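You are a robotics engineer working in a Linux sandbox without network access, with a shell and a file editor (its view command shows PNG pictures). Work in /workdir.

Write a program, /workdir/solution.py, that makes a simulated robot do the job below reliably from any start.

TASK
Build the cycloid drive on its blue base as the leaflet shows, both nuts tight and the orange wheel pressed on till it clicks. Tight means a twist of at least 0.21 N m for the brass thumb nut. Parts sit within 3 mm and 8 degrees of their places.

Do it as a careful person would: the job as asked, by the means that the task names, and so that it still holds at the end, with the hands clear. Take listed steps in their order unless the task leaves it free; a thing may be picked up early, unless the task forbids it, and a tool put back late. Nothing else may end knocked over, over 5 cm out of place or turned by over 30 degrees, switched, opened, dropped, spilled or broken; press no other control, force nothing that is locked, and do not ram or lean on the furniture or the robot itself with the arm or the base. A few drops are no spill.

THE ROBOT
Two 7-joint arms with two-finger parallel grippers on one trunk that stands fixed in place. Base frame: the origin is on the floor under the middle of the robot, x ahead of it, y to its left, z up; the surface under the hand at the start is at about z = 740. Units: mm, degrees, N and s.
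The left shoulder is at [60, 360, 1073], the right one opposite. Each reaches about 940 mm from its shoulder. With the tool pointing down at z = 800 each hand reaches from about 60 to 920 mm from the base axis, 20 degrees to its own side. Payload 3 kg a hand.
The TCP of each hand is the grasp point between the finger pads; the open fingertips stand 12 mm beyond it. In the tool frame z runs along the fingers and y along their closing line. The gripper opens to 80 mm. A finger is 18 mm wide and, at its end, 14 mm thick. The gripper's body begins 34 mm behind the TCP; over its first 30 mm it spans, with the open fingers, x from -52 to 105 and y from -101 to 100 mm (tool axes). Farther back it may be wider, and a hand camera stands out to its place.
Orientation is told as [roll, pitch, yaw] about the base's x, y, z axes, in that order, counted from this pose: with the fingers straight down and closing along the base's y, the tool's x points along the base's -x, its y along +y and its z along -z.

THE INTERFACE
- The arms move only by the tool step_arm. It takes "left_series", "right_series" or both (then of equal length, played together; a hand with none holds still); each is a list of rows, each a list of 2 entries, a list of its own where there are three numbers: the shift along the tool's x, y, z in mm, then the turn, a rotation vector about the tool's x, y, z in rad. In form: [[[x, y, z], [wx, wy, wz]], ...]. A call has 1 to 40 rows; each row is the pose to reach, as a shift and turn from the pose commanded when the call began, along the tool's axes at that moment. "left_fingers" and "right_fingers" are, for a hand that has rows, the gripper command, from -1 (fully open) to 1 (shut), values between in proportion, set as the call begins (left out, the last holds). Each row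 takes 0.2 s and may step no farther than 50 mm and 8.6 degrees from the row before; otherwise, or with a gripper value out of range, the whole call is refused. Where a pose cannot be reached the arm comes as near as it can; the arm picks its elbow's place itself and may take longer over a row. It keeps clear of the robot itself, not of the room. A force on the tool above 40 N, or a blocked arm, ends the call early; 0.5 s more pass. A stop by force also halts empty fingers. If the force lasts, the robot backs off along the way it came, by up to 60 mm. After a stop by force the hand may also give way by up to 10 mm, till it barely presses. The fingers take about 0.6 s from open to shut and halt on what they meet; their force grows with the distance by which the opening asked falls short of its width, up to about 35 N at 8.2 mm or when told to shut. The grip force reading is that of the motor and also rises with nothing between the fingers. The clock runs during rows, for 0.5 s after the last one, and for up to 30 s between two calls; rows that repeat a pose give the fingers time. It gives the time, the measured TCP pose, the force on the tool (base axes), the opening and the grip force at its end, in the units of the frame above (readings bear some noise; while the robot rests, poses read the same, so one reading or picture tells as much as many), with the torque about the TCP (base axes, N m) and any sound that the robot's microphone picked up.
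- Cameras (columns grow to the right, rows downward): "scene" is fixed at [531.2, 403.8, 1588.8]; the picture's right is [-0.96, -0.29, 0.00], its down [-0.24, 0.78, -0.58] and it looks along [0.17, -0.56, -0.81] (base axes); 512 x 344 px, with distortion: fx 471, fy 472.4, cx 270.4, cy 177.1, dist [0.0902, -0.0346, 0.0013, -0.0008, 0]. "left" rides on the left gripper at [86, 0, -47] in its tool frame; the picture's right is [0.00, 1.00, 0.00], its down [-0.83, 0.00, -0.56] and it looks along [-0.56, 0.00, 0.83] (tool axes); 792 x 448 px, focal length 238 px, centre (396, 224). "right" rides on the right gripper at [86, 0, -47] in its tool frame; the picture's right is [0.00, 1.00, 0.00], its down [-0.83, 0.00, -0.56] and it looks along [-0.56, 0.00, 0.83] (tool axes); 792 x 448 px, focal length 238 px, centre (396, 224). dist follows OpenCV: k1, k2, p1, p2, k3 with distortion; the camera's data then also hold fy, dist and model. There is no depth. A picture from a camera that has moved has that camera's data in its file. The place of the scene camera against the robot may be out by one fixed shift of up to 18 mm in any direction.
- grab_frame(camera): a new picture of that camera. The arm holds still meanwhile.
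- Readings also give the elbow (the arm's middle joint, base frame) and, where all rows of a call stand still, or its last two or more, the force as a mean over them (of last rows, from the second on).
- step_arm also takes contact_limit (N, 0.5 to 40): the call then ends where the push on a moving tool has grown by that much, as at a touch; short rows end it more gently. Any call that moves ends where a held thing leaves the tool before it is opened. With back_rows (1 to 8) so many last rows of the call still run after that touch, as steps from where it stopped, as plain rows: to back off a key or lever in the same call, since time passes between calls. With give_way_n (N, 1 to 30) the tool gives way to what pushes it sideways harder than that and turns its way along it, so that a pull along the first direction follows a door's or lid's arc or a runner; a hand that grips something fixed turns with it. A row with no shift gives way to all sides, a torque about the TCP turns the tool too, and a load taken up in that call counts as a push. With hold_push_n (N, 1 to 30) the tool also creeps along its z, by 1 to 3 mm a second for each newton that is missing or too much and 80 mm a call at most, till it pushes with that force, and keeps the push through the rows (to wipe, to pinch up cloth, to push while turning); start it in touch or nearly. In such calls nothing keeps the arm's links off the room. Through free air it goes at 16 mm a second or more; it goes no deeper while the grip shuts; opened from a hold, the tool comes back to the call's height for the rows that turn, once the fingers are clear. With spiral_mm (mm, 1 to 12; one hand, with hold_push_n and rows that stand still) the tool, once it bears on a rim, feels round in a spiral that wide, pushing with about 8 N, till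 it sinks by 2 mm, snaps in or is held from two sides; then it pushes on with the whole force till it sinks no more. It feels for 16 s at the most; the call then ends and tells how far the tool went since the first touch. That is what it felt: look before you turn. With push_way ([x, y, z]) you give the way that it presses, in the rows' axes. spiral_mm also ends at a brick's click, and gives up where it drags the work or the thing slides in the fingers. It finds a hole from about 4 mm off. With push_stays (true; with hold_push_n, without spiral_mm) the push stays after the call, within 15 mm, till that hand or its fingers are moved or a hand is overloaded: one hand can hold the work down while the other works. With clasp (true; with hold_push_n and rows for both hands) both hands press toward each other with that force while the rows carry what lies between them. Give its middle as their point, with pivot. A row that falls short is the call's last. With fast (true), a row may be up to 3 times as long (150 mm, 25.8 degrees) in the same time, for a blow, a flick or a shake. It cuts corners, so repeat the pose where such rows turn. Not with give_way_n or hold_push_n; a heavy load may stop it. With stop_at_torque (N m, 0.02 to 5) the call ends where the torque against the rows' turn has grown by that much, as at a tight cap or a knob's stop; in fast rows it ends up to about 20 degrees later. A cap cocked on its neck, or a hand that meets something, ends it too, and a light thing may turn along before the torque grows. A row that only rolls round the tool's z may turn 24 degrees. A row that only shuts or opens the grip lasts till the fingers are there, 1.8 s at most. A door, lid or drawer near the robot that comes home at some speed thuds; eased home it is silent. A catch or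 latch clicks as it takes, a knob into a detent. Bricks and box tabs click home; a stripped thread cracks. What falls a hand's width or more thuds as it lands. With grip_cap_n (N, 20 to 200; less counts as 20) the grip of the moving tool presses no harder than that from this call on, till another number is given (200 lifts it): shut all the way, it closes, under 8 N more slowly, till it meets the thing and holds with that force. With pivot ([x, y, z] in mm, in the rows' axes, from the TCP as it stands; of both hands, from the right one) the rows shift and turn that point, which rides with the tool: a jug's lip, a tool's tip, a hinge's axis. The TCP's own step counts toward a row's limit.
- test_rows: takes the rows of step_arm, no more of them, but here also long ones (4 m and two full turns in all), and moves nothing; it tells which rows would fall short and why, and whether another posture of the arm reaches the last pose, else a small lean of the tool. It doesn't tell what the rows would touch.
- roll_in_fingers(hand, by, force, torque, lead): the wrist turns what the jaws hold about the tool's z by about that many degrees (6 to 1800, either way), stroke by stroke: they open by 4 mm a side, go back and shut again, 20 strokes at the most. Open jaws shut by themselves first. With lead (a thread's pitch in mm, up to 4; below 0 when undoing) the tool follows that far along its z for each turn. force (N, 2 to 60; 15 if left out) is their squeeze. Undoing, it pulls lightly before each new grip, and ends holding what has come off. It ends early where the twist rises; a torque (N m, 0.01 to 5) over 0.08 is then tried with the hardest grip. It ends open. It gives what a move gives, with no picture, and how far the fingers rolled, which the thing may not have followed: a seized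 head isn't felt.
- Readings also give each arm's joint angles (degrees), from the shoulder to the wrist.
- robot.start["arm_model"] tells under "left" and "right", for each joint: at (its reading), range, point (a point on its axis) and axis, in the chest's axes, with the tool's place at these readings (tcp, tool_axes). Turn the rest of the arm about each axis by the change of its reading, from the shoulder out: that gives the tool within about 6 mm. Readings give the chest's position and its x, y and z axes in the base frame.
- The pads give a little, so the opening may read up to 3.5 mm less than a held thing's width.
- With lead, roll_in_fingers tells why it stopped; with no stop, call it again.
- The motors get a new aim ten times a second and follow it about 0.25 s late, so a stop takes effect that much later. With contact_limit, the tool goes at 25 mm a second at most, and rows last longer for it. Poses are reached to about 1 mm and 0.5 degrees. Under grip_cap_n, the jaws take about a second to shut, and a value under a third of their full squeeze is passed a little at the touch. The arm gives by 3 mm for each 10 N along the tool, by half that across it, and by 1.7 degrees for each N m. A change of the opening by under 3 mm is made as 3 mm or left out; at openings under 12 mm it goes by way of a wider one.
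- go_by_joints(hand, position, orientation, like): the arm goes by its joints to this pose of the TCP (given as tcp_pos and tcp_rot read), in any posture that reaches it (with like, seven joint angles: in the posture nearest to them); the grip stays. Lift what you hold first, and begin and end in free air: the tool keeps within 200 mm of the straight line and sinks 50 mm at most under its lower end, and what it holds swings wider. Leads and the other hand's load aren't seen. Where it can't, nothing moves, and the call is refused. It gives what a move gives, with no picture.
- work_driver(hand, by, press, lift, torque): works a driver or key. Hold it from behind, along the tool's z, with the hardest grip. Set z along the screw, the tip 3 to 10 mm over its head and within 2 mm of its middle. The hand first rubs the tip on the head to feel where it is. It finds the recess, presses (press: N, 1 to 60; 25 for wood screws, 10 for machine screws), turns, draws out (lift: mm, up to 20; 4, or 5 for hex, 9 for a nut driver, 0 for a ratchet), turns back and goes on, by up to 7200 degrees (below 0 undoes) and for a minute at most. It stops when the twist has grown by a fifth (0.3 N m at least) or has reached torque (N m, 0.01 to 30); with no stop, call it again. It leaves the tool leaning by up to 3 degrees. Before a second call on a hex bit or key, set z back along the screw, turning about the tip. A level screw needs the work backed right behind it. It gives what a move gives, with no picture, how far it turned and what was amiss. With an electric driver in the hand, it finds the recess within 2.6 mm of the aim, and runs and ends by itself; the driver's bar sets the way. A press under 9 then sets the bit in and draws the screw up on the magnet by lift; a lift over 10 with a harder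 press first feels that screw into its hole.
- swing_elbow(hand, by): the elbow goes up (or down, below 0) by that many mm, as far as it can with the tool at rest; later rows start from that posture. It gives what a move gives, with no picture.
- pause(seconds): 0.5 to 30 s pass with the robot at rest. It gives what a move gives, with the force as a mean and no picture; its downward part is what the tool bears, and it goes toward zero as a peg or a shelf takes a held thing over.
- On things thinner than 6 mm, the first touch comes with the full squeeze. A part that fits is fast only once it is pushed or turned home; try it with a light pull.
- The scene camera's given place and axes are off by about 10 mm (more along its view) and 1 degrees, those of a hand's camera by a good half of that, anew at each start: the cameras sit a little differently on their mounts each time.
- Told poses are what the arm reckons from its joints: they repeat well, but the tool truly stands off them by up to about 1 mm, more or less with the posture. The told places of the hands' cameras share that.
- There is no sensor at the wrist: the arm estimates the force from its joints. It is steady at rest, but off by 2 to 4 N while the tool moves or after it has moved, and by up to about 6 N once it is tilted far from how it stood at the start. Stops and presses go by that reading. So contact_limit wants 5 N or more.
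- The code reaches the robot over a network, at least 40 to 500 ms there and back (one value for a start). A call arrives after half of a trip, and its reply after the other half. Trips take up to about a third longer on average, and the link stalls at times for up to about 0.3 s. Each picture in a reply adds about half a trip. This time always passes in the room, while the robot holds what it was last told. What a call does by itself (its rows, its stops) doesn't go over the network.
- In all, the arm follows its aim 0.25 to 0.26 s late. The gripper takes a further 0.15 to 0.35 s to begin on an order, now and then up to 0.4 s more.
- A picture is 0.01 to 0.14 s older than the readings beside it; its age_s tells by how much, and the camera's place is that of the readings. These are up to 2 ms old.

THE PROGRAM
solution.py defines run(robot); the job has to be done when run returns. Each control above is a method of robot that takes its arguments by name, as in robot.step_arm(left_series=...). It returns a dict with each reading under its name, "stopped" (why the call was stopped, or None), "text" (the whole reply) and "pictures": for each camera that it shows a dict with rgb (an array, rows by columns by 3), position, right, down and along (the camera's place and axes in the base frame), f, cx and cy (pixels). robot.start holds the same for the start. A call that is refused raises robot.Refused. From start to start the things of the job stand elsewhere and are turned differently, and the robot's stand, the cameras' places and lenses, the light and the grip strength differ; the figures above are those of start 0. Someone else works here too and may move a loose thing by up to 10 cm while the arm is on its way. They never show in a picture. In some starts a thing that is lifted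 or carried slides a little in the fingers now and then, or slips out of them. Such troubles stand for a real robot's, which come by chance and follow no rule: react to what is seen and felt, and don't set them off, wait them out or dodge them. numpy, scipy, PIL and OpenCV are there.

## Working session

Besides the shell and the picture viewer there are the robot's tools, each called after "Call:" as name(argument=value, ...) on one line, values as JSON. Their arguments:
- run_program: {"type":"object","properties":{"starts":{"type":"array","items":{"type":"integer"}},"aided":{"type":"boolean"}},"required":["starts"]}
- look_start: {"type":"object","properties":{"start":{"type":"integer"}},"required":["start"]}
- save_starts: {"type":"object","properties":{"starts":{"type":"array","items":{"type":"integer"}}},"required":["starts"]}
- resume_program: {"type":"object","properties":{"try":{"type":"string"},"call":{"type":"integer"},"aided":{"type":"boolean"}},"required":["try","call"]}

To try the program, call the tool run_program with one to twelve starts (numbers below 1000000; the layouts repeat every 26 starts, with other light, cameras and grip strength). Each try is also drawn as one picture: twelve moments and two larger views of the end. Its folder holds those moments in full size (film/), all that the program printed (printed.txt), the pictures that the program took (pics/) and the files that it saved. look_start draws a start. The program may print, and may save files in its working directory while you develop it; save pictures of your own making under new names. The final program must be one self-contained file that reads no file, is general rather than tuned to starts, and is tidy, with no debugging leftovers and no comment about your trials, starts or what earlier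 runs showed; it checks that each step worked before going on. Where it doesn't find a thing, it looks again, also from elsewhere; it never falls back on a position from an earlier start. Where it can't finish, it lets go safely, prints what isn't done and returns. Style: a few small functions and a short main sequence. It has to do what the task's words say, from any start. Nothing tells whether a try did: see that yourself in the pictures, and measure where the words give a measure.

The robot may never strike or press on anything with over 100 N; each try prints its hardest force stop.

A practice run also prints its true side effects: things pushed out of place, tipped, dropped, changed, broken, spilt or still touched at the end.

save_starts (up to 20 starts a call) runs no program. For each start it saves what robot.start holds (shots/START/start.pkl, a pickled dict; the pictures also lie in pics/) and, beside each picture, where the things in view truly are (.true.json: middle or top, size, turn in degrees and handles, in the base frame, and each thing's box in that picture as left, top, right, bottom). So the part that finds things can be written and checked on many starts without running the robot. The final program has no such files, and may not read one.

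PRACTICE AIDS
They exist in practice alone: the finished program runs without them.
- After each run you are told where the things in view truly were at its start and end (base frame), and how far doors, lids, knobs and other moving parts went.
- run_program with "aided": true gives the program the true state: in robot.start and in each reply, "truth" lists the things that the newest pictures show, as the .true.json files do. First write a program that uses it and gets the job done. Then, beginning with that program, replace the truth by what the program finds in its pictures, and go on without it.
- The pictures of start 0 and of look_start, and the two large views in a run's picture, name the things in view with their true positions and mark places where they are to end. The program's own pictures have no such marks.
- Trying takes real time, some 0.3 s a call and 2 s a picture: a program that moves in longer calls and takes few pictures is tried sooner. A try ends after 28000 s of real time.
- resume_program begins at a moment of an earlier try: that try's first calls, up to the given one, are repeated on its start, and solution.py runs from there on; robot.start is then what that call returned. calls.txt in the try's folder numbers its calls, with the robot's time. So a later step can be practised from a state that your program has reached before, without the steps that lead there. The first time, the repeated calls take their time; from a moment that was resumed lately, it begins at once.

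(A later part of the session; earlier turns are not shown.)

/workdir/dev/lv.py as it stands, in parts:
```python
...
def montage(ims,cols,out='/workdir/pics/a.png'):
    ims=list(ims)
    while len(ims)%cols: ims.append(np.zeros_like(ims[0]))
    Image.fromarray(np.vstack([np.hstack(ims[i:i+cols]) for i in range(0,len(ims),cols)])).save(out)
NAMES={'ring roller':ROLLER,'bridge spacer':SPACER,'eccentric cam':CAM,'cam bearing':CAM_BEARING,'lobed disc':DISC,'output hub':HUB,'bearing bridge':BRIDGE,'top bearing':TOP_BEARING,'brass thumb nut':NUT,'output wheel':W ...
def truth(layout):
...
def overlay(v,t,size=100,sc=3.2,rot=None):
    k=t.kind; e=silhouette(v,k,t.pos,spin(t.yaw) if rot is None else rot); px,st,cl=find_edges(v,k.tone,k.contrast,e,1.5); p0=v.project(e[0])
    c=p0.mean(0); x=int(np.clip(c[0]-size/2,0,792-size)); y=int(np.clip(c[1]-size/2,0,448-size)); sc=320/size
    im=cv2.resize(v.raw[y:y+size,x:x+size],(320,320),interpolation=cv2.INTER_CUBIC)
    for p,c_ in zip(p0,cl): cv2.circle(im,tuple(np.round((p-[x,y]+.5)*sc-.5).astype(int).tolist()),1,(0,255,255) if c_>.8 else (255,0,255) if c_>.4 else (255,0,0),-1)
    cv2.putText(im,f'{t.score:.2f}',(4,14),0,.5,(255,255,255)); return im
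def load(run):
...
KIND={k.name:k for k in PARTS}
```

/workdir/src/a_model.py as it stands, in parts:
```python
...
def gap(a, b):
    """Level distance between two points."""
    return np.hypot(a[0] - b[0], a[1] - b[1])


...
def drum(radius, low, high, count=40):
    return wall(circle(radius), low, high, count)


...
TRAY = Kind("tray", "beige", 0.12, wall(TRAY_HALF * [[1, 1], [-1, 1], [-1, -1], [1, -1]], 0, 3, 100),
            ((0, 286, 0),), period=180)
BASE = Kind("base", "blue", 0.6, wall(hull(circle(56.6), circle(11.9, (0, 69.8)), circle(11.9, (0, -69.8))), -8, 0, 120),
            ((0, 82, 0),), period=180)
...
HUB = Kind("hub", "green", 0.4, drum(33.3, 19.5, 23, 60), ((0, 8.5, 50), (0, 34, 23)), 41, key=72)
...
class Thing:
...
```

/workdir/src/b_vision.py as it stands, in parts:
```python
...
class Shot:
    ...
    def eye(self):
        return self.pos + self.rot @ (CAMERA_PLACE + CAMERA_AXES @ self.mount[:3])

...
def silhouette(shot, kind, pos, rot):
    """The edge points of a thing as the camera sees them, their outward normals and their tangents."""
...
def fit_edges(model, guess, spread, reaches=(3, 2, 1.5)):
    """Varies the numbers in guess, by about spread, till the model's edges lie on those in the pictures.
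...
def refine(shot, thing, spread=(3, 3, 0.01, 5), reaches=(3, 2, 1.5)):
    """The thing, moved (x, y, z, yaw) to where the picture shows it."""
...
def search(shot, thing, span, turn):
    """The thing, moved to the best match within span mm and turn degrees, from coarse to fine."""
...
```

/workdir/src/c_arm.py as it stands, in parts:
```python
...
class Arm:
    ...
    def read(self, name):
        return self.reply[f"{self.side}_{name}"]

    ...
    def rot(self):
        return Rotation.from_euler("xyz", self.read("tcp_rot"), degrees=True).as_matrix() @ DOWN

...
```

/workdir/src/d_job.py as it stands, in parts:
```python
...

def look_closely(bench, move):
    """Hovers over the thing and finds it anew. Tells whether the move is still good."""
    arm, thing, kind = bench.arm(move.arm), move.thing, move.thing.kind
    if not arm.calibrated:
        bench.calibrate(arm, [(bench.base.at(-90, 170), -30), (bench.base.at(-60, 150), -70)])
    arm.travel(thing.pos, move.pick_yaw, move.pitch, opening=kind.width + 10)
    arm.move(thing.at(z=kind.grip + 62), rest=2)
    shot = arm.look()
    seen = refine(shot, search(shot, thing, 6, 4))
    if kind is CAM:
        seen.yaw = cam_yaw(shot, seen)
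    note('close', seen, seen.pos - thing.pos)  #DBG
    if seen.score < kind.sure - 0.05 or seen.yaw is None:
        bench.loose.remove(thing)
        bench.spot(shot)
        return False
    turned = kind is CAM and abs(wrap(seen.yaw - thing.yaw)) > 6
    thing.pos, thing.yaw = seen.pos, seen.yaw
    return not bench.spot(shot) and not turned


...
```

View /workdir/runs/016_start12/film.png

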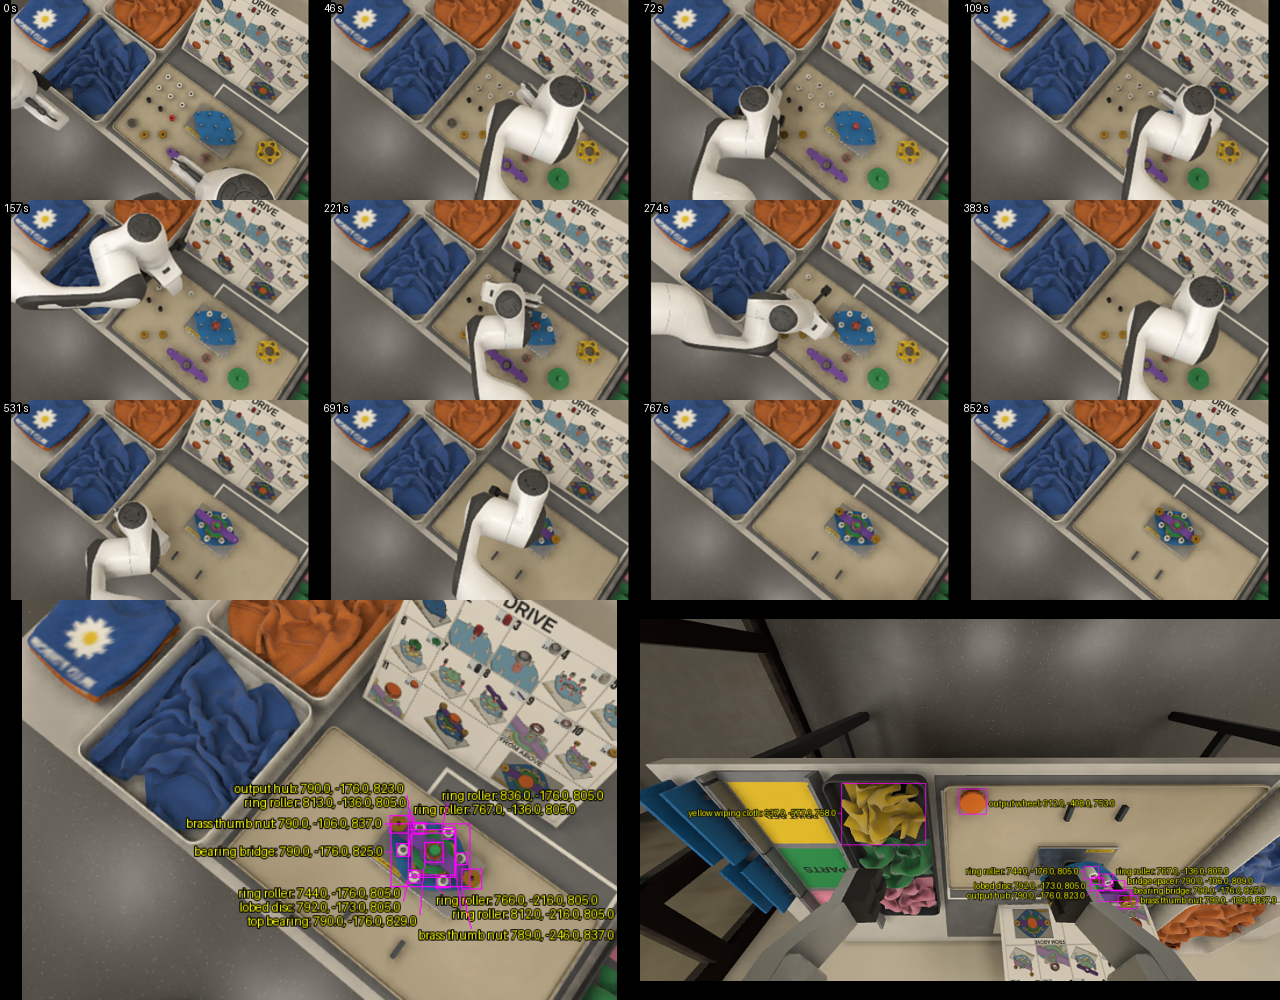

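```bash
cd /workdir && cat > dev/sum.py <<'EOF'
import sys,re,glob
for f in sorted(sum((glob.glob(f'runs/{a}*/log.txt') for a in sys.argv[1:]),[])):
    out=[]; 
    for l in open(f):
        w=l.split()
        if l.startswith('# MOUNT'): out.append('|'+w[2][:3]+(w[3][0] if w[2] in('cam',) and w[3][0]!='[' else ''))
        elif l.startswith('# insert'):
            out.append(f'i{w[2] if w[2]!="0" else ""}:{float(w[3]):.1f}') if float(w[3])>1 or w[2]!='0' else None
        elif 'spiral' in l[:90]: out.append('SPIRAL')
        elif l.startswith('# base'):
            d=[float(x) for x in re.findall(r'-?\d+\.\d*',l[l.rindex('['):])]; s=float(re.search(r' s(\d\.\d+)',l)[1])
            if abs(d[0])>1 or abs(d[1])>1 or s<0.35: out.append(f'B({d[0]:.1f},{d[1]:.1f},s{s})')
        elif l.startswith('# seated'):
            d=[float(x) for x in re.findall(r'-?\d+\.\d*',l[l.rindex('['):])]; s=float(re.search(r' s(\d\.\d+)',l)[1])
            if max(map(abs,d))>1.3 or s<0.6: out.append(f'S({d[0]:.1f},{d[1]:.1f},{d[2]:.1f},y{d[3]:.1f},s{s})')
        elif l.startswith('# hold'):
            d=[float(x) for x in re.findall(r'-?\d+\.\d*',l[l.rindex('['):])]; s=float(re.search(r' s(\d\.\d+)',l)[1])
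            if max(map(abs,d))>1.5 or s<0.4: out.append(f'H({d[2]:.1f},y{d[3]:.1f},s{s})')
        elif l.startswith('# close'):
            d=[float(x) for x in re.findall(r'-?\d+\.\d*',l[l.rindex('['):])]; s=float(re.search(r' s(\d\.\d+)',l)[1])
            if max(map(abs,d))>3 or s<0.85: out.append(f'C({d[0]:.1f},{d[1]:.1f},s{s})')
        elif l.startswith('# pins'): out.append(f'pins{w[3]}')
        elif l.startswith('# plan None'): out.append('NONE')
        elif 'left the tool' in l: out.append(f'SLIP@{w[0]}')
        elif ' survey ' in l and 'shot' in l: out.append('.')
        elif 'heard' in l: out.append('<'+re.search(r"heard: ([^']*)",l)[1][:12]+'>')
        elif 'out of reach' in l: out.append(f'REACH@{w[0]}')
        elif 'stopped in' in l and 'as much as was asked' not in l and 'torque' not in l: out.append(f'STOP@{w[0]}')
    print(f.split('/')[1],' '.join(out).replace('. .','..').replace('. .','..').replace(' |rol |rol',' |rol2'))
EOF
python dev/sum.py 016; grep -A14 'MOUNT hub' runs/016_start4/log.txt | cut -c1-150; grep 'new <hub' runs/016_start4/log.txt
```

```text
016_start0 .. |cam |camb |rol H(2.2,y0.0,s0.5) SPIRAL i:1.5 B(-2.1,-1.4,s0.59) |rol2 |rol C(6.5,3.8,s0.03) SPIRAL B(-2.3,0.9,s0.62) |rol2 SPIRAL |lob |hub pins5.61 SPIRAL |spa SPIRAL |spa B(-0.3,-0.4,s0.31) B(-0.1,-0.1,s0.31) S(-0.1,-0.0,-0.0,y0.0,s0.52) |bri |top SLIP@343 .. |top |nut B(-0.9,-0.8,s0.3) |nut C(1.4,0.0,s0.84) B(1.2,0.9,s0.27) |whe SPIRAL <snap>
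016_start1 .. |cam SPIRAL |camb SPIRAL |rol SPIRAL |rol SPIRAL |rol SPIRAL |rol2 |rol SPIRAL |lob |hub pins6.38 SPIRAL |spa B(-0.0,0.2,s0.32) |spa B(0.1,0.3,s0.34) |bri |top H(-2.9,y0.0,s0.92) |nut B(-0.2,-0.3,s0.32) |nut B(-0.9,-1.1,s0.35) B(0.5,2.0,s0.33) |whe SPIRAL <snap>
016_start12 .. |cam SPIRAL |camb |rol SPIRAL |rol H(2.0,y0.0,s0.42) i:1.4 |rol SPIRAL |rol2 SPIRAL |rol SPIRAL |lob |hub pins7.69 SPIRAL |spa B(-0.7,0.1,s0.33) B(-0.0,-0.2,s0.33) S(0.6,0.1,-1.2,y0.0,s0.51) |spa B(0.5,0.0,s0.27) i:1.1 B(-0.1,-0.1,s0.25) |bri C(-0.7,0.6,s0.72) B(-0.3,-0.3,s0.31) |top |nut B(-0.3,0.2,s0.34) B(0.3,-0.7,s0.28) |nut C(0.1,0.6,s0.76) B(-0.3,0.1,s0.3) B(0.7,0.9,s0.24) |whe .. |whe .. |whe .. |whe .. |whe ..
016_start3 .. |cam SPIRAL |camb |rol SPIRAL |rol SPIRAL |rol2 SPIRAL |rol C(-1.3,-3.6,s1.0) SPIRAL |rol C(-1.1,-4.2,s1.0) H(2.0,y0.0,s0.63) SPIRAL |lob |hub C(5.2,1.6,s0.01) NONE .. pins9.31 SPIRAL |spa B(-0.5,-0.0,s0.33) B(-0.2,0.2,s0.33) S(-0.1,-0.0,-0.4,y0.0,s0.43) |spa B(-0.3,-0.2,s0.31) B(0.1,-0.3,s0.3) |bri B(0.3,-0.1,s0.33) S(-0.3,-0.0,0.3,y1.4,s0.9) |top C(-0.2,-0.5,s0.69) NONE .. C(0.0,-0.2,s0.7) NONE .. |nut B(0.2,-1.7,s0.3) |nut C(0.1,-0.3,s0.63) NONE .. B(0.1,0.5,s0.33) B(1.3,1.6,s0.25) S(0.3,0.7,-2.0,y0.0,s0.86) B(0.7,1.3,s0.37) |whe SPIRAL <snap>
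016_start4 ....... |cam SPIRAL |camb SPIRAL |rol2 |rol2 SPIRAL |rol C(-1.4,0.5,s0.02) C(1.4,-6.1,s0.03) C(-0.5,-3.0,s0.98) SPIRAL |rol |lob |hub NONE ....... NONE ....... NONE
016_start8 .. |cam |camb |rol SPIRAL |rol C(7.2,0.7,s0.04) C(-0.8,-4.6,s0.04) |rol2 SPIRAL |rol2 |lob C(-0.5,0.9,s0.75) |hub pins6.49 SPIRAL |spa S(0.6,0.2,-1.5,y0.0,s0.6) |spa SPIRAL |bri B(-0.0,-0.1,s0.33) SPIRAL |top |nut B(0.1,0.1,s0.33) B(-0.4,-0.8,s0.32) |nut C(0.5,0.1,s0.66) NONE .. B(1.4,0.7,s0.29) |whe i:1.9 <snap>
# MOUNT hub [0. 0. 2.]
# plan None
242 428.1 r travel 5 {'fast': 1, 'fingers': -1.0} [678.0, -257.6, 901.7] [-0.2, -0.2, 0.0] F [1.5, -0.4, 0.4] Tz 0.07 o 79.7 0.0 
243 shot 49 survey 
# new <bridge [ 640.17 -175.1   755.41] -89.9 s0.96>
# new <top bearing [ 717.37 -290.31  745.41] 0.0 s1.00>
# new <nut [669.69 -49.76 745.41] 0.0 s0.97>
# new <nut [629.64   0.32 745.41] 0.0 s0.93>
244 431.2 r travel 8 {'fast': 1, 'fingers': -1.0} [679.7, 63.6, 901.6] [-0.1, -0.1, 0.0] F [0.1, -1.8, 1.2] Tz 0.11 o 79.7 0.0 
245 shot 50 survey 
# new <spacer [734.77  65.33 745.41] 0.0 s1.00>
# new <spacer [734.91  13.59 745.41] 0.0 s1.00>
246 433.8 r travel 5 {'fast': 1, 'fingers': -1.0} [623.3, -96.8, 902.1] [-0.1, -0.1, 0.0] F [-0.8, -1.1, 0.4] Tz 0.0 o 79.7 0.0 
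247 shot 51 survey 
248 436.7 r travel 6 {'fast': 1, 'fingers': -1.0} [793.3, -248.2, 901.0] [0.1, -0.2, 69.8] F [-0.8, -0.9, -1.0] Tz -0.03 o 79.7 0.1 
```

```bash
cd /workdir && cat > dev/ins.py <<'EOF'
import sys,re,glob
import numpy as np
np.set_printoptions(precision=1,suppress=True,linewidth=200)
for f in sorted(sum((glob.glob(f'runs/{a}*/log.txt') for a in sys.argv[1:]),[])):
    rows=[]; print(f)
    for l in open(f):
        w=l.split()
        if l.startswith('# MOUNT'): name=w[2]
        elif len(w)>4 and w[3]=='insert' and w[0]!='#' and w[1]!='shot':
            m=re.findall(r'\[([^\]]*)\]',l); rows.append((np.array(eval(m[0])),np.array(eval(m[1])),np.array(eval(m[2])),'spiral' in l[:90],l))
        elif l.startswith('# insert'):
            d=np.array([float(x) for x in re.findall(r'-?\d+\.\d*',l[l.rindex('['):])]); goal=rows[-1][0]-d
            if any(r[3] for r in rows): print(name[:6],'y%d p%d'%(rows[0][1][2],rows[0][1][1]),*[f'{r[0]-goal}' for r in rows],rows[-2][2],re.findall(r"\[['\"](.*)",rows[-1][4])[0][:0] if 0 else '')
            rows=[]
EOF
python dev/ins.py 016_start0 016_start1/ 016_start3 016_start8; grep -m2 spiral runs/016_start1/log.txt | cut -c1-420;  grep -B3 -m1 spiral runs/016_start1/log.txt | cut -c1-330
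```

```text
runs/016_start0/log.txt
roller y0 p-16 [ 0.  -0.1 21.9] [ 0.5 -0.  14.3] [-0.3 -0.   4.9] [-3.4 -2.   1.5] [-1.7 -0.8 -0.2] 
roller y-5 p0 [ 0.4 -0.  22.4] [ 0.  -0.2 12.4] [ 0.5 -0.2 12.1] [-3.3  0.2 -1.1] [-5.4 -1.3  7.5] 
roller y0 p0 [-0.2  0.6 22. ] [-0.3  0.4 12.2] [-0.7  0.1  2.5] [-0.9  0.6 -1.3] [-0.4 -1.6  0.1] 
hub y14 p0 [ 0.2  0.1 23.5] [ 0.3 -0.2  2.7] [ 0.3 -0.2  2.5] [-0.6  0.3 -0.2] [-4.1 -2.   8.4] 
spacer y77 p-7 [ 0.   0.2 48.6] [-0.2  0.  38.1] [-0.2  0.2 28.4] [-1.4 -0.9 -0.6] [-0.4 -1.4 -0.2] 
wheel y0 p0 [ 0.8 -0.1 16.8] [0.5 0.3 7.9] [0.1 0.5 7.6] [-0.1  0.3 -0. ] [-0.5 -0.5  6.1] 
runs/016_start3/log.txt
cam y-11 p0 [-0.5  0.1 28.9] [ 0.3  0.1 21.7] [ 0.3  0.2 17. ] [-0.7 -0.1 -0.4] [ 1.  -1.5  1.1] 
roller y0 p-7 [-0.1 -0.  21.9] [ 0.2 -0.  11.4] [-0.   0.2  6.8] [-1.1 -0.2 -0.4] [ 0.4 -2.   1.6] 
roller y96 p-16 [-0.4 -0.2 22.1] [ 0.1 -0.5 12.4] [ 0.2 -0.3  3.5] [-0.7 -0.8 -0.4] [-0.2 -2.3  0.4] 
roller y-6 p0 [-0.3 -0.1 21.9] [-0.5 -0.2 11.5] [-0.4 -0.2  8.2] [-2.5 -0.8 -1.3] [-1.9 -1.7  1.2] 
roller y6 p0 [-0.3  0.1 21.6] [-0.6 -0.1 13. ] [-0.5 -0.2 12.9] [-1.3 -0.3 -0.8] [-2.2 -2.7  6.1] 
roller y0 p0 [ 0.2 -0.5 21.8] [ 0.7  0.4 14. ] [-0.6  0.1  5.4] [-0.9  0.2  0.6] [-0.6 -1.8  1.5] 
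hub y-13 p0 [-0.1 -0.4 23.2] [-0.   0.1  2.9] [-0.2  0.2  2.7] [-0.8  0.3 -0.2] [-1.5 -3.1  6.5] 
wheel y0 p7 [-0.6 -0.3 15.7] [0.2 0.1 7.9] [0.6 0.  7.8] [0.1 0.1 0.1] [-0.2 -2.4  6. ] 
runs/016_start8/log.txt
roller y0 p0 [-0.1  0.1 21.6] [ 0.1  0.1 11.8] [-0.2  0.1  3.4] [-1.  0.  0.] [-1.3 -1.6  0.2] 
roller y78 p-8 [ 0.5 -0.3 21.8] [ 0.  -0.5 13.1] [ 0.3 -0.5  3.8] [-1.2 -1.3  0.1] [-1.2 -0.8  0. ] 
hub y-35 p0 [ 0.  -0.4 23.2] [0.  0.9 2.4] [0.  0.8 2.2] [-2.5  0.5 -0.1] [-4.4  3.3  6.7] 
spacer y-77 p0 [ 0.1  0.1 49.6] [ 0.2  0.2 37.9] [ 0.2  0.4 28.8] [-1.8  0.2 -0.2] [-1.4  1.  -1.5] 
bridge y-67 p0 [ 0.3 -0.2 32.8] [ 0.4 -0.2  7. ] [ 0.7 -0.2  6.9] [-0.3  0.5 -0.4] [-3.9 -0.6  7.3] 
28 53.7 r insert 3 {'hold_pu': 9, 'spiral_': 3} [793.0, -75.4, 812.8] [0.4, -9.3, -11.5] F [-0.4, 1.3, 0.9] Tz 0.0 o 19.0 39.8 ['the right tool went since the first touch: [-0.9, 0.1, -22.2]', 'stopped in row 3 (right hand): it sank and bears again, or is held from two sides; the commanded pose is now the measured one']
44 83.5 r insert 3 {'hold_pu': 9, 'spiral_': 3} [793.0, -74.9, 810.7] [0.4, -1.2, -0.2] F [-0.5, 0.9, 0.7] Tz 0.0 o 31.2 40.0 ['the right tool went since the first touch: [-1.8, 0.2, -18.9]', 'stopped in row 3 (right hand): it sank and bears again, or is held from two sides; the commanded pose is now the measured one']
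25 47.3 r insert 5  [794.1, -75.9, 842.3] [0.0, -7.8, -11.5] F [-0.4, 1.3, -1.7] Tz -0.04 o 19.0 40.2 
26 48.9 r insert 8 {'contact': 8} [794.0, -76.0, 835.6] [-0.1, -7.8, -11.4] F [0.4, 1.9, 0.4] Tz 0.06 o 19.0 39.7 ["stopped in row 4 (right hand): the force on the tool changed by as much as was asked; the commanded pose now lies on the row's line, as far along as t"]
27 50.3 r insert 3 {'hold_pu': 7} [794.0, -75.7, 835.4] [0.0, -7.8, -11.4] F [-2.8, 0.9, 7.8] Tz 0.06 o 19.0 40.2 
28 53.7 r insert 3 {'hold_pu': 9, 'spiral_': 3} [793.0, -75.4, 812.8] [0.4, -9.3, -11.5] F [-0.4, 1.3, 0.9] Tz 0.0 o 19.0 39.8 ['the right tool went since the first touch: [-0.9, 0.1, -22.2]', 'stopped in row 3 (right hand): it sank and bears again, or is held from two sides; the commanded pose is now the measured one']
```

```bash
cd /workdir && cat >> dev/lv.py <<'EOF'
import re
def notes(run,tag):
    """(shot index, Thing, line) for notes of this tag"""
    out=[]; i=None
    for l in open(f'runs/{run}/log.txt'):
        w=l.split()
        if len(w)>2 and w[1]=='shot': i=int(w[2])
        elif l.startswith('# '+tag):
            m=re.search(r'<([^\[]*) \[([^\]]*)\] (\S+) s(\S+)>',l)
            out.append((i,Thing({**KIND,'base':BASE,'tray':TRAY}[m[1]],np.array(m[2].split(),float),0. if m[3]=='None' else float(m[3]),float(m[4])),l))
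    return out
EOF
cat > dev/t27.py <<'EOF'
exec(open('/workdir/dev/lv.py').read())
ims=[]
for run in ('016_start3','016_start8','016_start12','016_start0'):
    L=load(run)
    for i,t,l in notes(run,'close'):
        if 0.3<t.score<0.8 and len(ims)<7: ims.append(overlay(L[i],t,int(50+t.kind.radius*4)))
L=load('016_start4')
for i in (49,52,54):
    v=L[i]; t=refine(v,search(v,Thing(HUB,np.array([805,-424,745.5])),6,0)); ims.append(overlay(v,t,150))
for run in ('016_start3','016_start12'):
    L=load(run)
    for i,t,l in [n for n in notes(run,'base') if n[1].score<0.32][-5:]: ims.append(overlay(L[i],t,260))
montage(ims,5)
EOF
python dev/t27.py
```

```text
(no output)
```

View /workdir/pics/a.png

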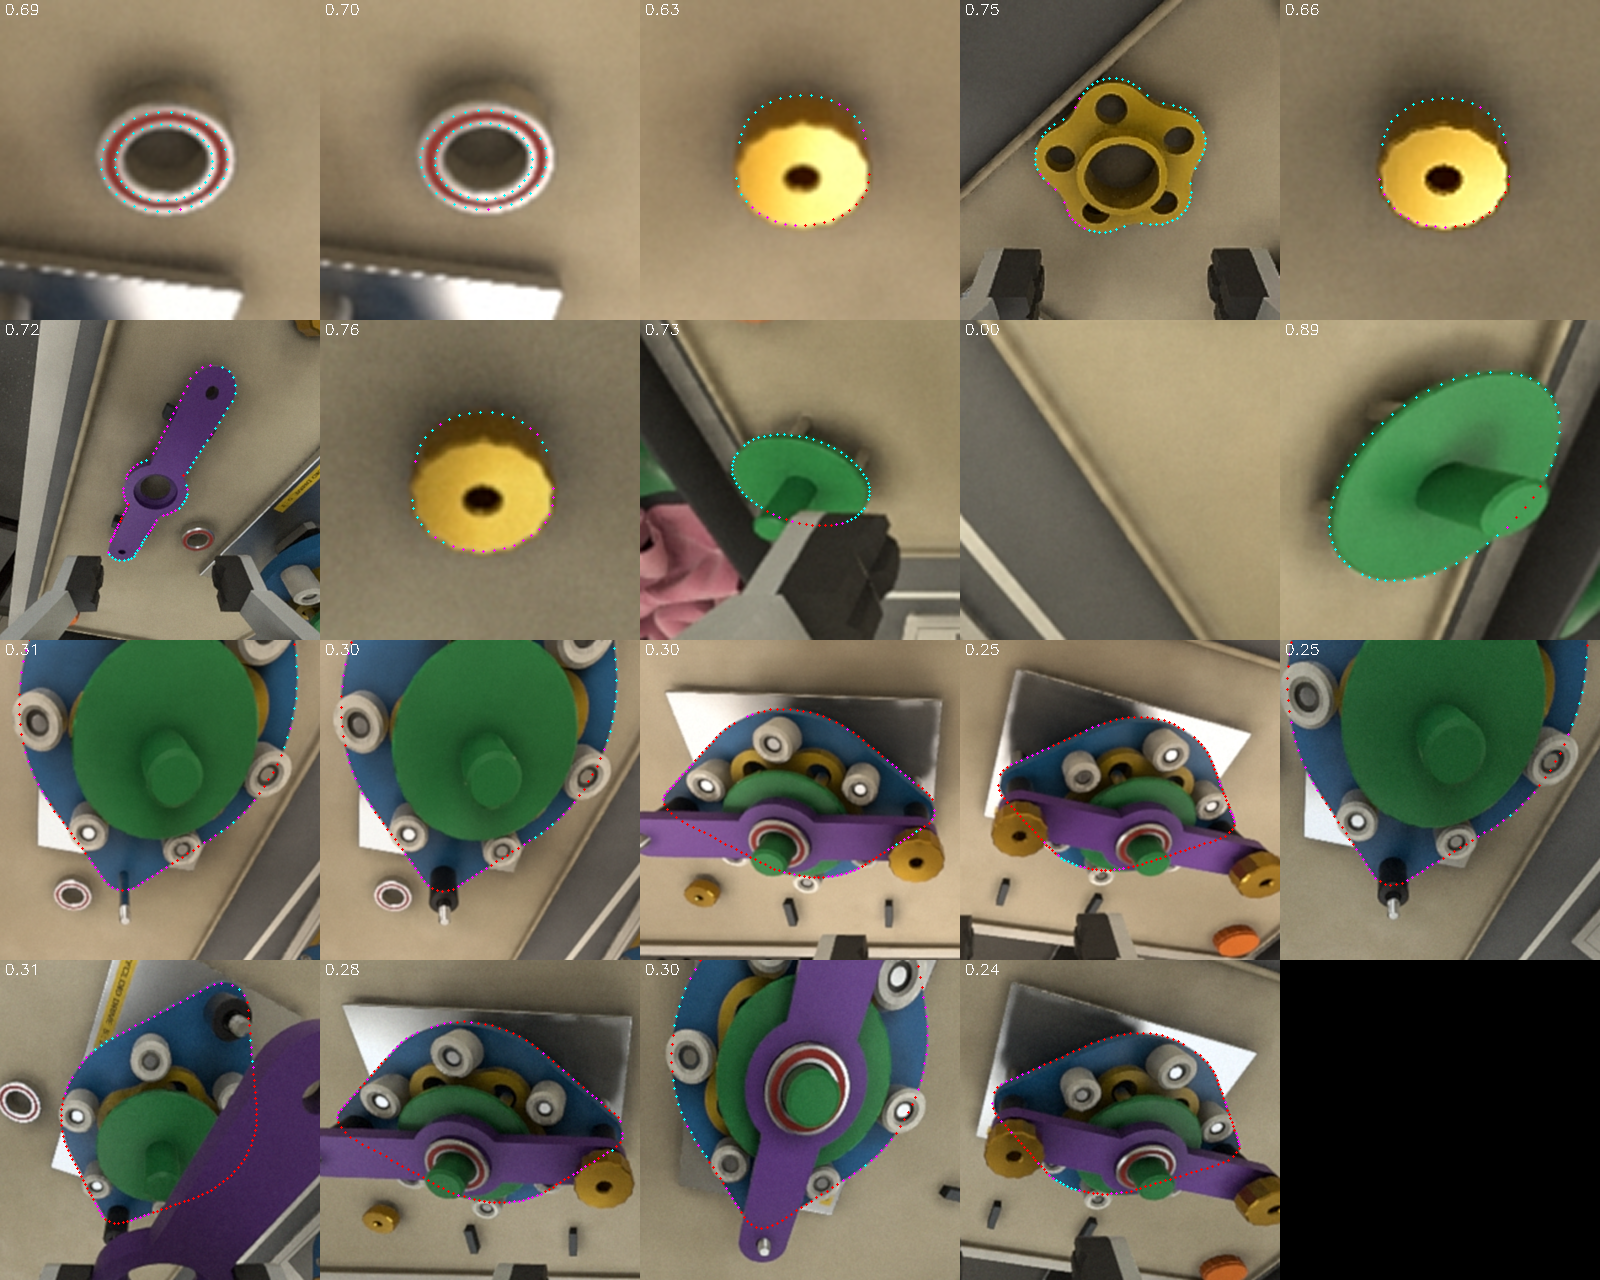

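```bash
cd /workdir && cat > dev/t28.py <<'EOF'
exec(open('/workdir/dev/lv.py').read())
import sys
INV={v.name:k for k,v in NAMES.items()}
RUNS={'016_start0':-125,'016_start1':-75,'016_start3':-175,'016_start8':-275,'016_start12':-175,'016_start4':-175}
# mean bias of close looks in the tool's heading, against truth + frame offset
import collections; B=collections.defaultdict(list); use=collections.defaultdict(list)
for run,y0 in RUNS.items():
    L=load(run); bs=[n[1].pos for n in notes(run,'base')[:4]]; off=np.mean(bs,0)-[790,y0,796]
    for i,t,l in notes(run,'close'):
        v=L[i]
        tr=[x for x in v.truth or [] if x['name']==INV[t.kind.name] and gap(x['centre'],t.pos)<5]
        if tr and t.score>.6 and v.d['side']=='right' and abs(v.rot[2,2])>.98:
            h=-v.rot[:,0]; h[2]=0; h/=np.linalg.norm(h); d=t.pos-tr[0]['centre']-off; B[t.kind.name].append([d@h,d[:2]@[-h[1],h[0]]])
    for i,d in enumerate(L.S):
        if d['tag'] in('survey','look_closely') and d['side']=='right':
            v=L[i]
            for x in v.truth or []:
                if x['name']=='output hub' and x['centre'][2]<780:
                    t=Thing(HUB,np.r_[x['centre'][:2],746]+off)
                    if refine(v,t).score>.85 and gap(t.pos,v.pos)<160: use['hub'].append((v,t))
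for k,b in B.items(): print(k,len(b),np.mean(b,0),np.std(b,0))
def model(x):
    k=replace(HUB,edges=drum(x[0],x[1],x[2],60)); return [(v,k.tone,k.contrast,silhouette(v,k,t.pos,np.eye(3))) for v,t in use['hub']]
print(len(use['hub']),fit_edges(model,[33.3,19.5,23],[1,2,2]))
for x in L[5].truth: print(x['name'],x['centre'],x['size'])
L=load('016_start12')
for x in L[62].truth: print(x['name'],x['centre'],x.get('size')) if 'cloth' in x['name'] else 0
EOF
python dev/t28.py | grep -v 'ring roller\|spacer \[\|nut \['; grep -h "TRUE', 'roller" runs/016*/log.txt | sed 's/.*array(\[//; s/\]).*\[\(.*\)\].*/ \1/' | tr -d ',' | awk '{if ($3<-1.2||$3>2) print}'
```

```text
cam 6 [-0.63  0.11] [0.22 0.17]
cam bearing 6 [-0.74  0.18] [0.28 0.25]
roller 31 [-0.86  0.31] [0.58 0.4 ]
lobed disc 12 [1.14 1.22] [1.05 1.12]
hub 5 [-1.72  0.34] [0.3  0.29]
spacer 8 [-0.97  0.24] [0.32 0.2 ]
bridge 5 [-0.2   0.25] [0.45 0.22]
top bearing 8 [-0.41  0.21] [0.25 0.49]
nut 12 [-0.39  0.03] [0.33 0.37]
wheel 6 [-0.55 -0.5 ] [0.29 0.25]
14 (array([33.81, 18.01, 20.64]), np.float32(0.949842))
eccentric cam [735.0, -39.0, 755.0] [20.0, 20.0, 19.0]
cam bearing [635.0, 60.0, 754.0] [32.0, 31.0, 16.0]
lobed disc [835.0, -324.0, 755.0] [78.0, 75.0, 18.0]
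output hub [805.0, -424.0, 771.0] [68.0, 66.0, 50.0]
bearing bridge [640.0, -175.0, 760.0] [163.0, 43.0, 8.0]
top bearing [717.0, -290.0, 751.0] [30.0, 29.0, 10.0]
0.62 0.87 2.2  18.0 17.0 18.0] -60.0)
-0.    0.65  2.9  18.0 17.0 18.0] -48.0)
```

```bash
cd /workdir && wc -l src/*.py && cat src/a_model.py
```

```text
  149 src/a_model.py
  229 src/b_vision.py
  223 src/c_arm.py
  441 src/d_job.py
 1042 total
"""Builds the cycloid drive on its blue base, in the order of the leaflet.

Lengths are in mm, angles in degrees, forces in N and torques in N m.
"""
from dataclasses import dataclass, replace

import cv2
import numpy as np
from scipy.optimize import least_squares
from scipy.spatial.transform import Rotation

UP = np.array([0.0, 0.0, 1.0])


class Trouble(Exception):
    """A step did not work and cannot be put right."""


def spin(yaw, pitch=0.0):
    """Turn about the vertical, after a lean that swings a downward axis ahead."""
    return Rotation.from_euler("ZY", [yaw, -pitch], degrees=True).as_matrix()


def heading(angle):
    """Level unit vectors for one or more angles."""
    angle = np.radians(angle)
    return np.stack([np.cos(angle), np.sin(angle), 0 * angle], -1)


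def bearing(vector):
    return np.degrees(np.arctan2(vector[1], vector[0]))


def wrap(angle, period=360):
    return (angle + period / 2) % period - period / 2


def gap(a, b):
    """Level distance between two points."""
    return np.hypot(a[0] - b[0], a[1] - b[1])


# ---------------------------------------------------------------- the kit

TABLE = 740
STAND = 50           # from the tray's floor to the top of the blue plate
TRAY_HALF = np.array([155.0, 286.0])
PIN_CIRCLE, POST_SPAN, HOLE_CIRCLE, THROW = 46.0, 70.0, 28.4, 3.45


def wall(corners, low, high, count, closed=True):
    """Edge points (x, y, low, high, normal x, normal y) along a path with the thing on its left."""
    path = np.vstack([corners, corners[:1]]) if closed else np.array(corners, float)
    run = np.r_[0, np.cumsum(np.linalg.norm(np.diff(path, axis=0), axis=1))]
    at = (np.arange(count) + 0.5) / count * run[-1]
    here, behind, ahead = (np.c_[np.interp(at + d, run, path[:, 0]), np.interp(at + d, run, path[:, 1])]
                           for d in (0, -0.3, 0.3))
    way = (ahead - behind) / np.linalg.norm(ahead - behind, axis=1, keepdims=True)
    return np.c_[here, np.full(count, low), np.full(count, high), way[:, 1], -way[:, 0]]


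def circle(radius, centre=(0, 0)):
    return np.reshape(radius, (-1, 1)) * heading(np.arange(360.0))[:, :2] + centre[:2]


def drum(radius, low, high, count=40):
    return wall(circle(radius), low, high, count)


def hull(*shapes):
    return cv2.convexHull(np.vstack(shapes).astype(np.float32))[:, 0].astype(float)


def disc_edges():
    turn = np.arange(360.0)
    edges = wall((PIN_CIRCLE * heading(turn + 36) - THROW * heading(6 * turn + 36))[:, :2], 0, 8, 70)
    edges[:, :2] -= 9.5 * edges[:, 4:]
    return edges


def bridge_edges():
    bar = wall(hull(circle(11.8, (-70, 0)), circle(11.8, (70, 0))), 0, 8, 90)
    boss = drum(21.9, 0, 8)
    return np.vstack([bar[abs(bar[:, 0]) > 20], boss[abs(boss[:, 1]) > 14]])


def ring(outer, inner, height):
    return np.vstack([drum(outer, height, height, 32), wall(circle(inner)[::-1], height, height, 32)])


@dataclass(frozen=True, eq=False)
class Kind:
    name: str
    tone: str             # the colour that its edges enclose
    contrast: float       # the step in that tone which counts as a full edge
    edges: np.ndarray
    columns: tuple        # its bulk as upright cylinders (x, radius, top); the fingers take the first
    grip: float = 0       # height of the TCP over its foot
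    period: float = 0     # after this turn its edges look the same; 0 if they are round
    key: float = 0        # after this turn it fits again; 0 if it fits any way round
    count: int = 1
    rest: float = 0       # height of its foot over the tray
    sure: float = 0.75    # the share of its edges that has to show before it is believed in

    @property
    def width(self):
        return 2 * self.columns[0][1]

    @property
    def radius(self):
        return max(abs(x) + radius for x, radius, _ in self.columns)


TRAY = Kind("tray", "beige", 0.12, wall(TRAY_HALF * [[1, 1], [-1, 1], [-1, -1], [1, -1]], 0, 3, 100),
            ((0, 286, 0),), period=180)
BASE = Kind("base", "blue", 0.6, wall(hull(circle(56.6), circle(11.9, (0, 69.8)), circle(11.9, (0, -69.8))), -8, 0, 120),
            ((0, 82, 0),), period=180)
CAM = Kind("cam", "red", 0.6, drum(9.7, 0, 19), ((0, 10, 19),), 16, key=360)
CAM_HOLE = Kind("cam's hole", "dark", 0.3, wall(np.maximum(circle(3.9), [-2.6, -9]) - [THROW, 0], 19, 19, 30),
                ((0, 4, 19),), period=360)
CAM_BEARING = Kind("cam bearing", "dark", 0.35, ring(14.3, 12, 16), ((0, 16, 16),), 15, sure=0.85)
ROLLER = Kind("roller", "light", 0.3, ring(9, 3.8, 17), ((0, 9, 18),), 20.5, count=6, sure=0.88)
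DISC = Kind("lobed disc", "yellow", 0.6, disc_edges(), ((0, 20, 18), (0, 40.5, 8)), 22, 72, 72)
HUB = Kind("hub", "green", 0.4, drum(33.3, 19.5, 23, 60), ((0, 8.5, 50), (0, 34, 23)), 41, key=72)
SPACER = Kind("spacer", "dark", 0.6, np.vstack([drum(7.6, 1.4, 25.3), drum(3, 25.5, 25.5, 16)]),
              ((0, 8, 25.5),), 25, count=2)
BRIDGE = Kind("bridge", "purple", 0.4, bridge_edges(),
              ((0, 21.5, 8), *((x, 12.5, 8) for x in (-70, -56, -42, -28, 28, 42, 56, 70))), 13, 180, 180, rest=10)
TOP_BEARING = Kind("top bearing", "red", 0.25, ring(13.4, 10.3, 10), ((0, 15, 10),), 13.5)
NUT = Kind("nut", "yellow", 0.5, drum(13.4, 5, 14.5), ((0, 14, 15),), 14.5, count=2, sure=0.8)
WHEEL = Kind("wheel", "red", 0.35, drum(22.8, 0.8, 13.5), ((0, 23.5, 14),), 14)
PARTS = BRIDGE, DISC, HUB, WHEEL, TOP_BEARING, CAM, NUT, CAM_BEARING, ROLLER, SPACER


@dataclass(eq=False)
class Thing:
    kind: Kind
    pos: np.ndarray       # the middle of its foot; of the base, the middle of the plate's top
    yaw: float = 0.0
    score: float = 0.0    # the share of its edges that a picture showed

    def at(self, x=0.0, y=0.0, z=0.0):
        return self.pos + spin(self.yaw) @ [x, y, z]

    def columns(self):
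        """Rows of (x, y, top, radius)."""
        return [[*self.at(x, 0, top), radius] for x, radius, top in self.kind.columns]
```

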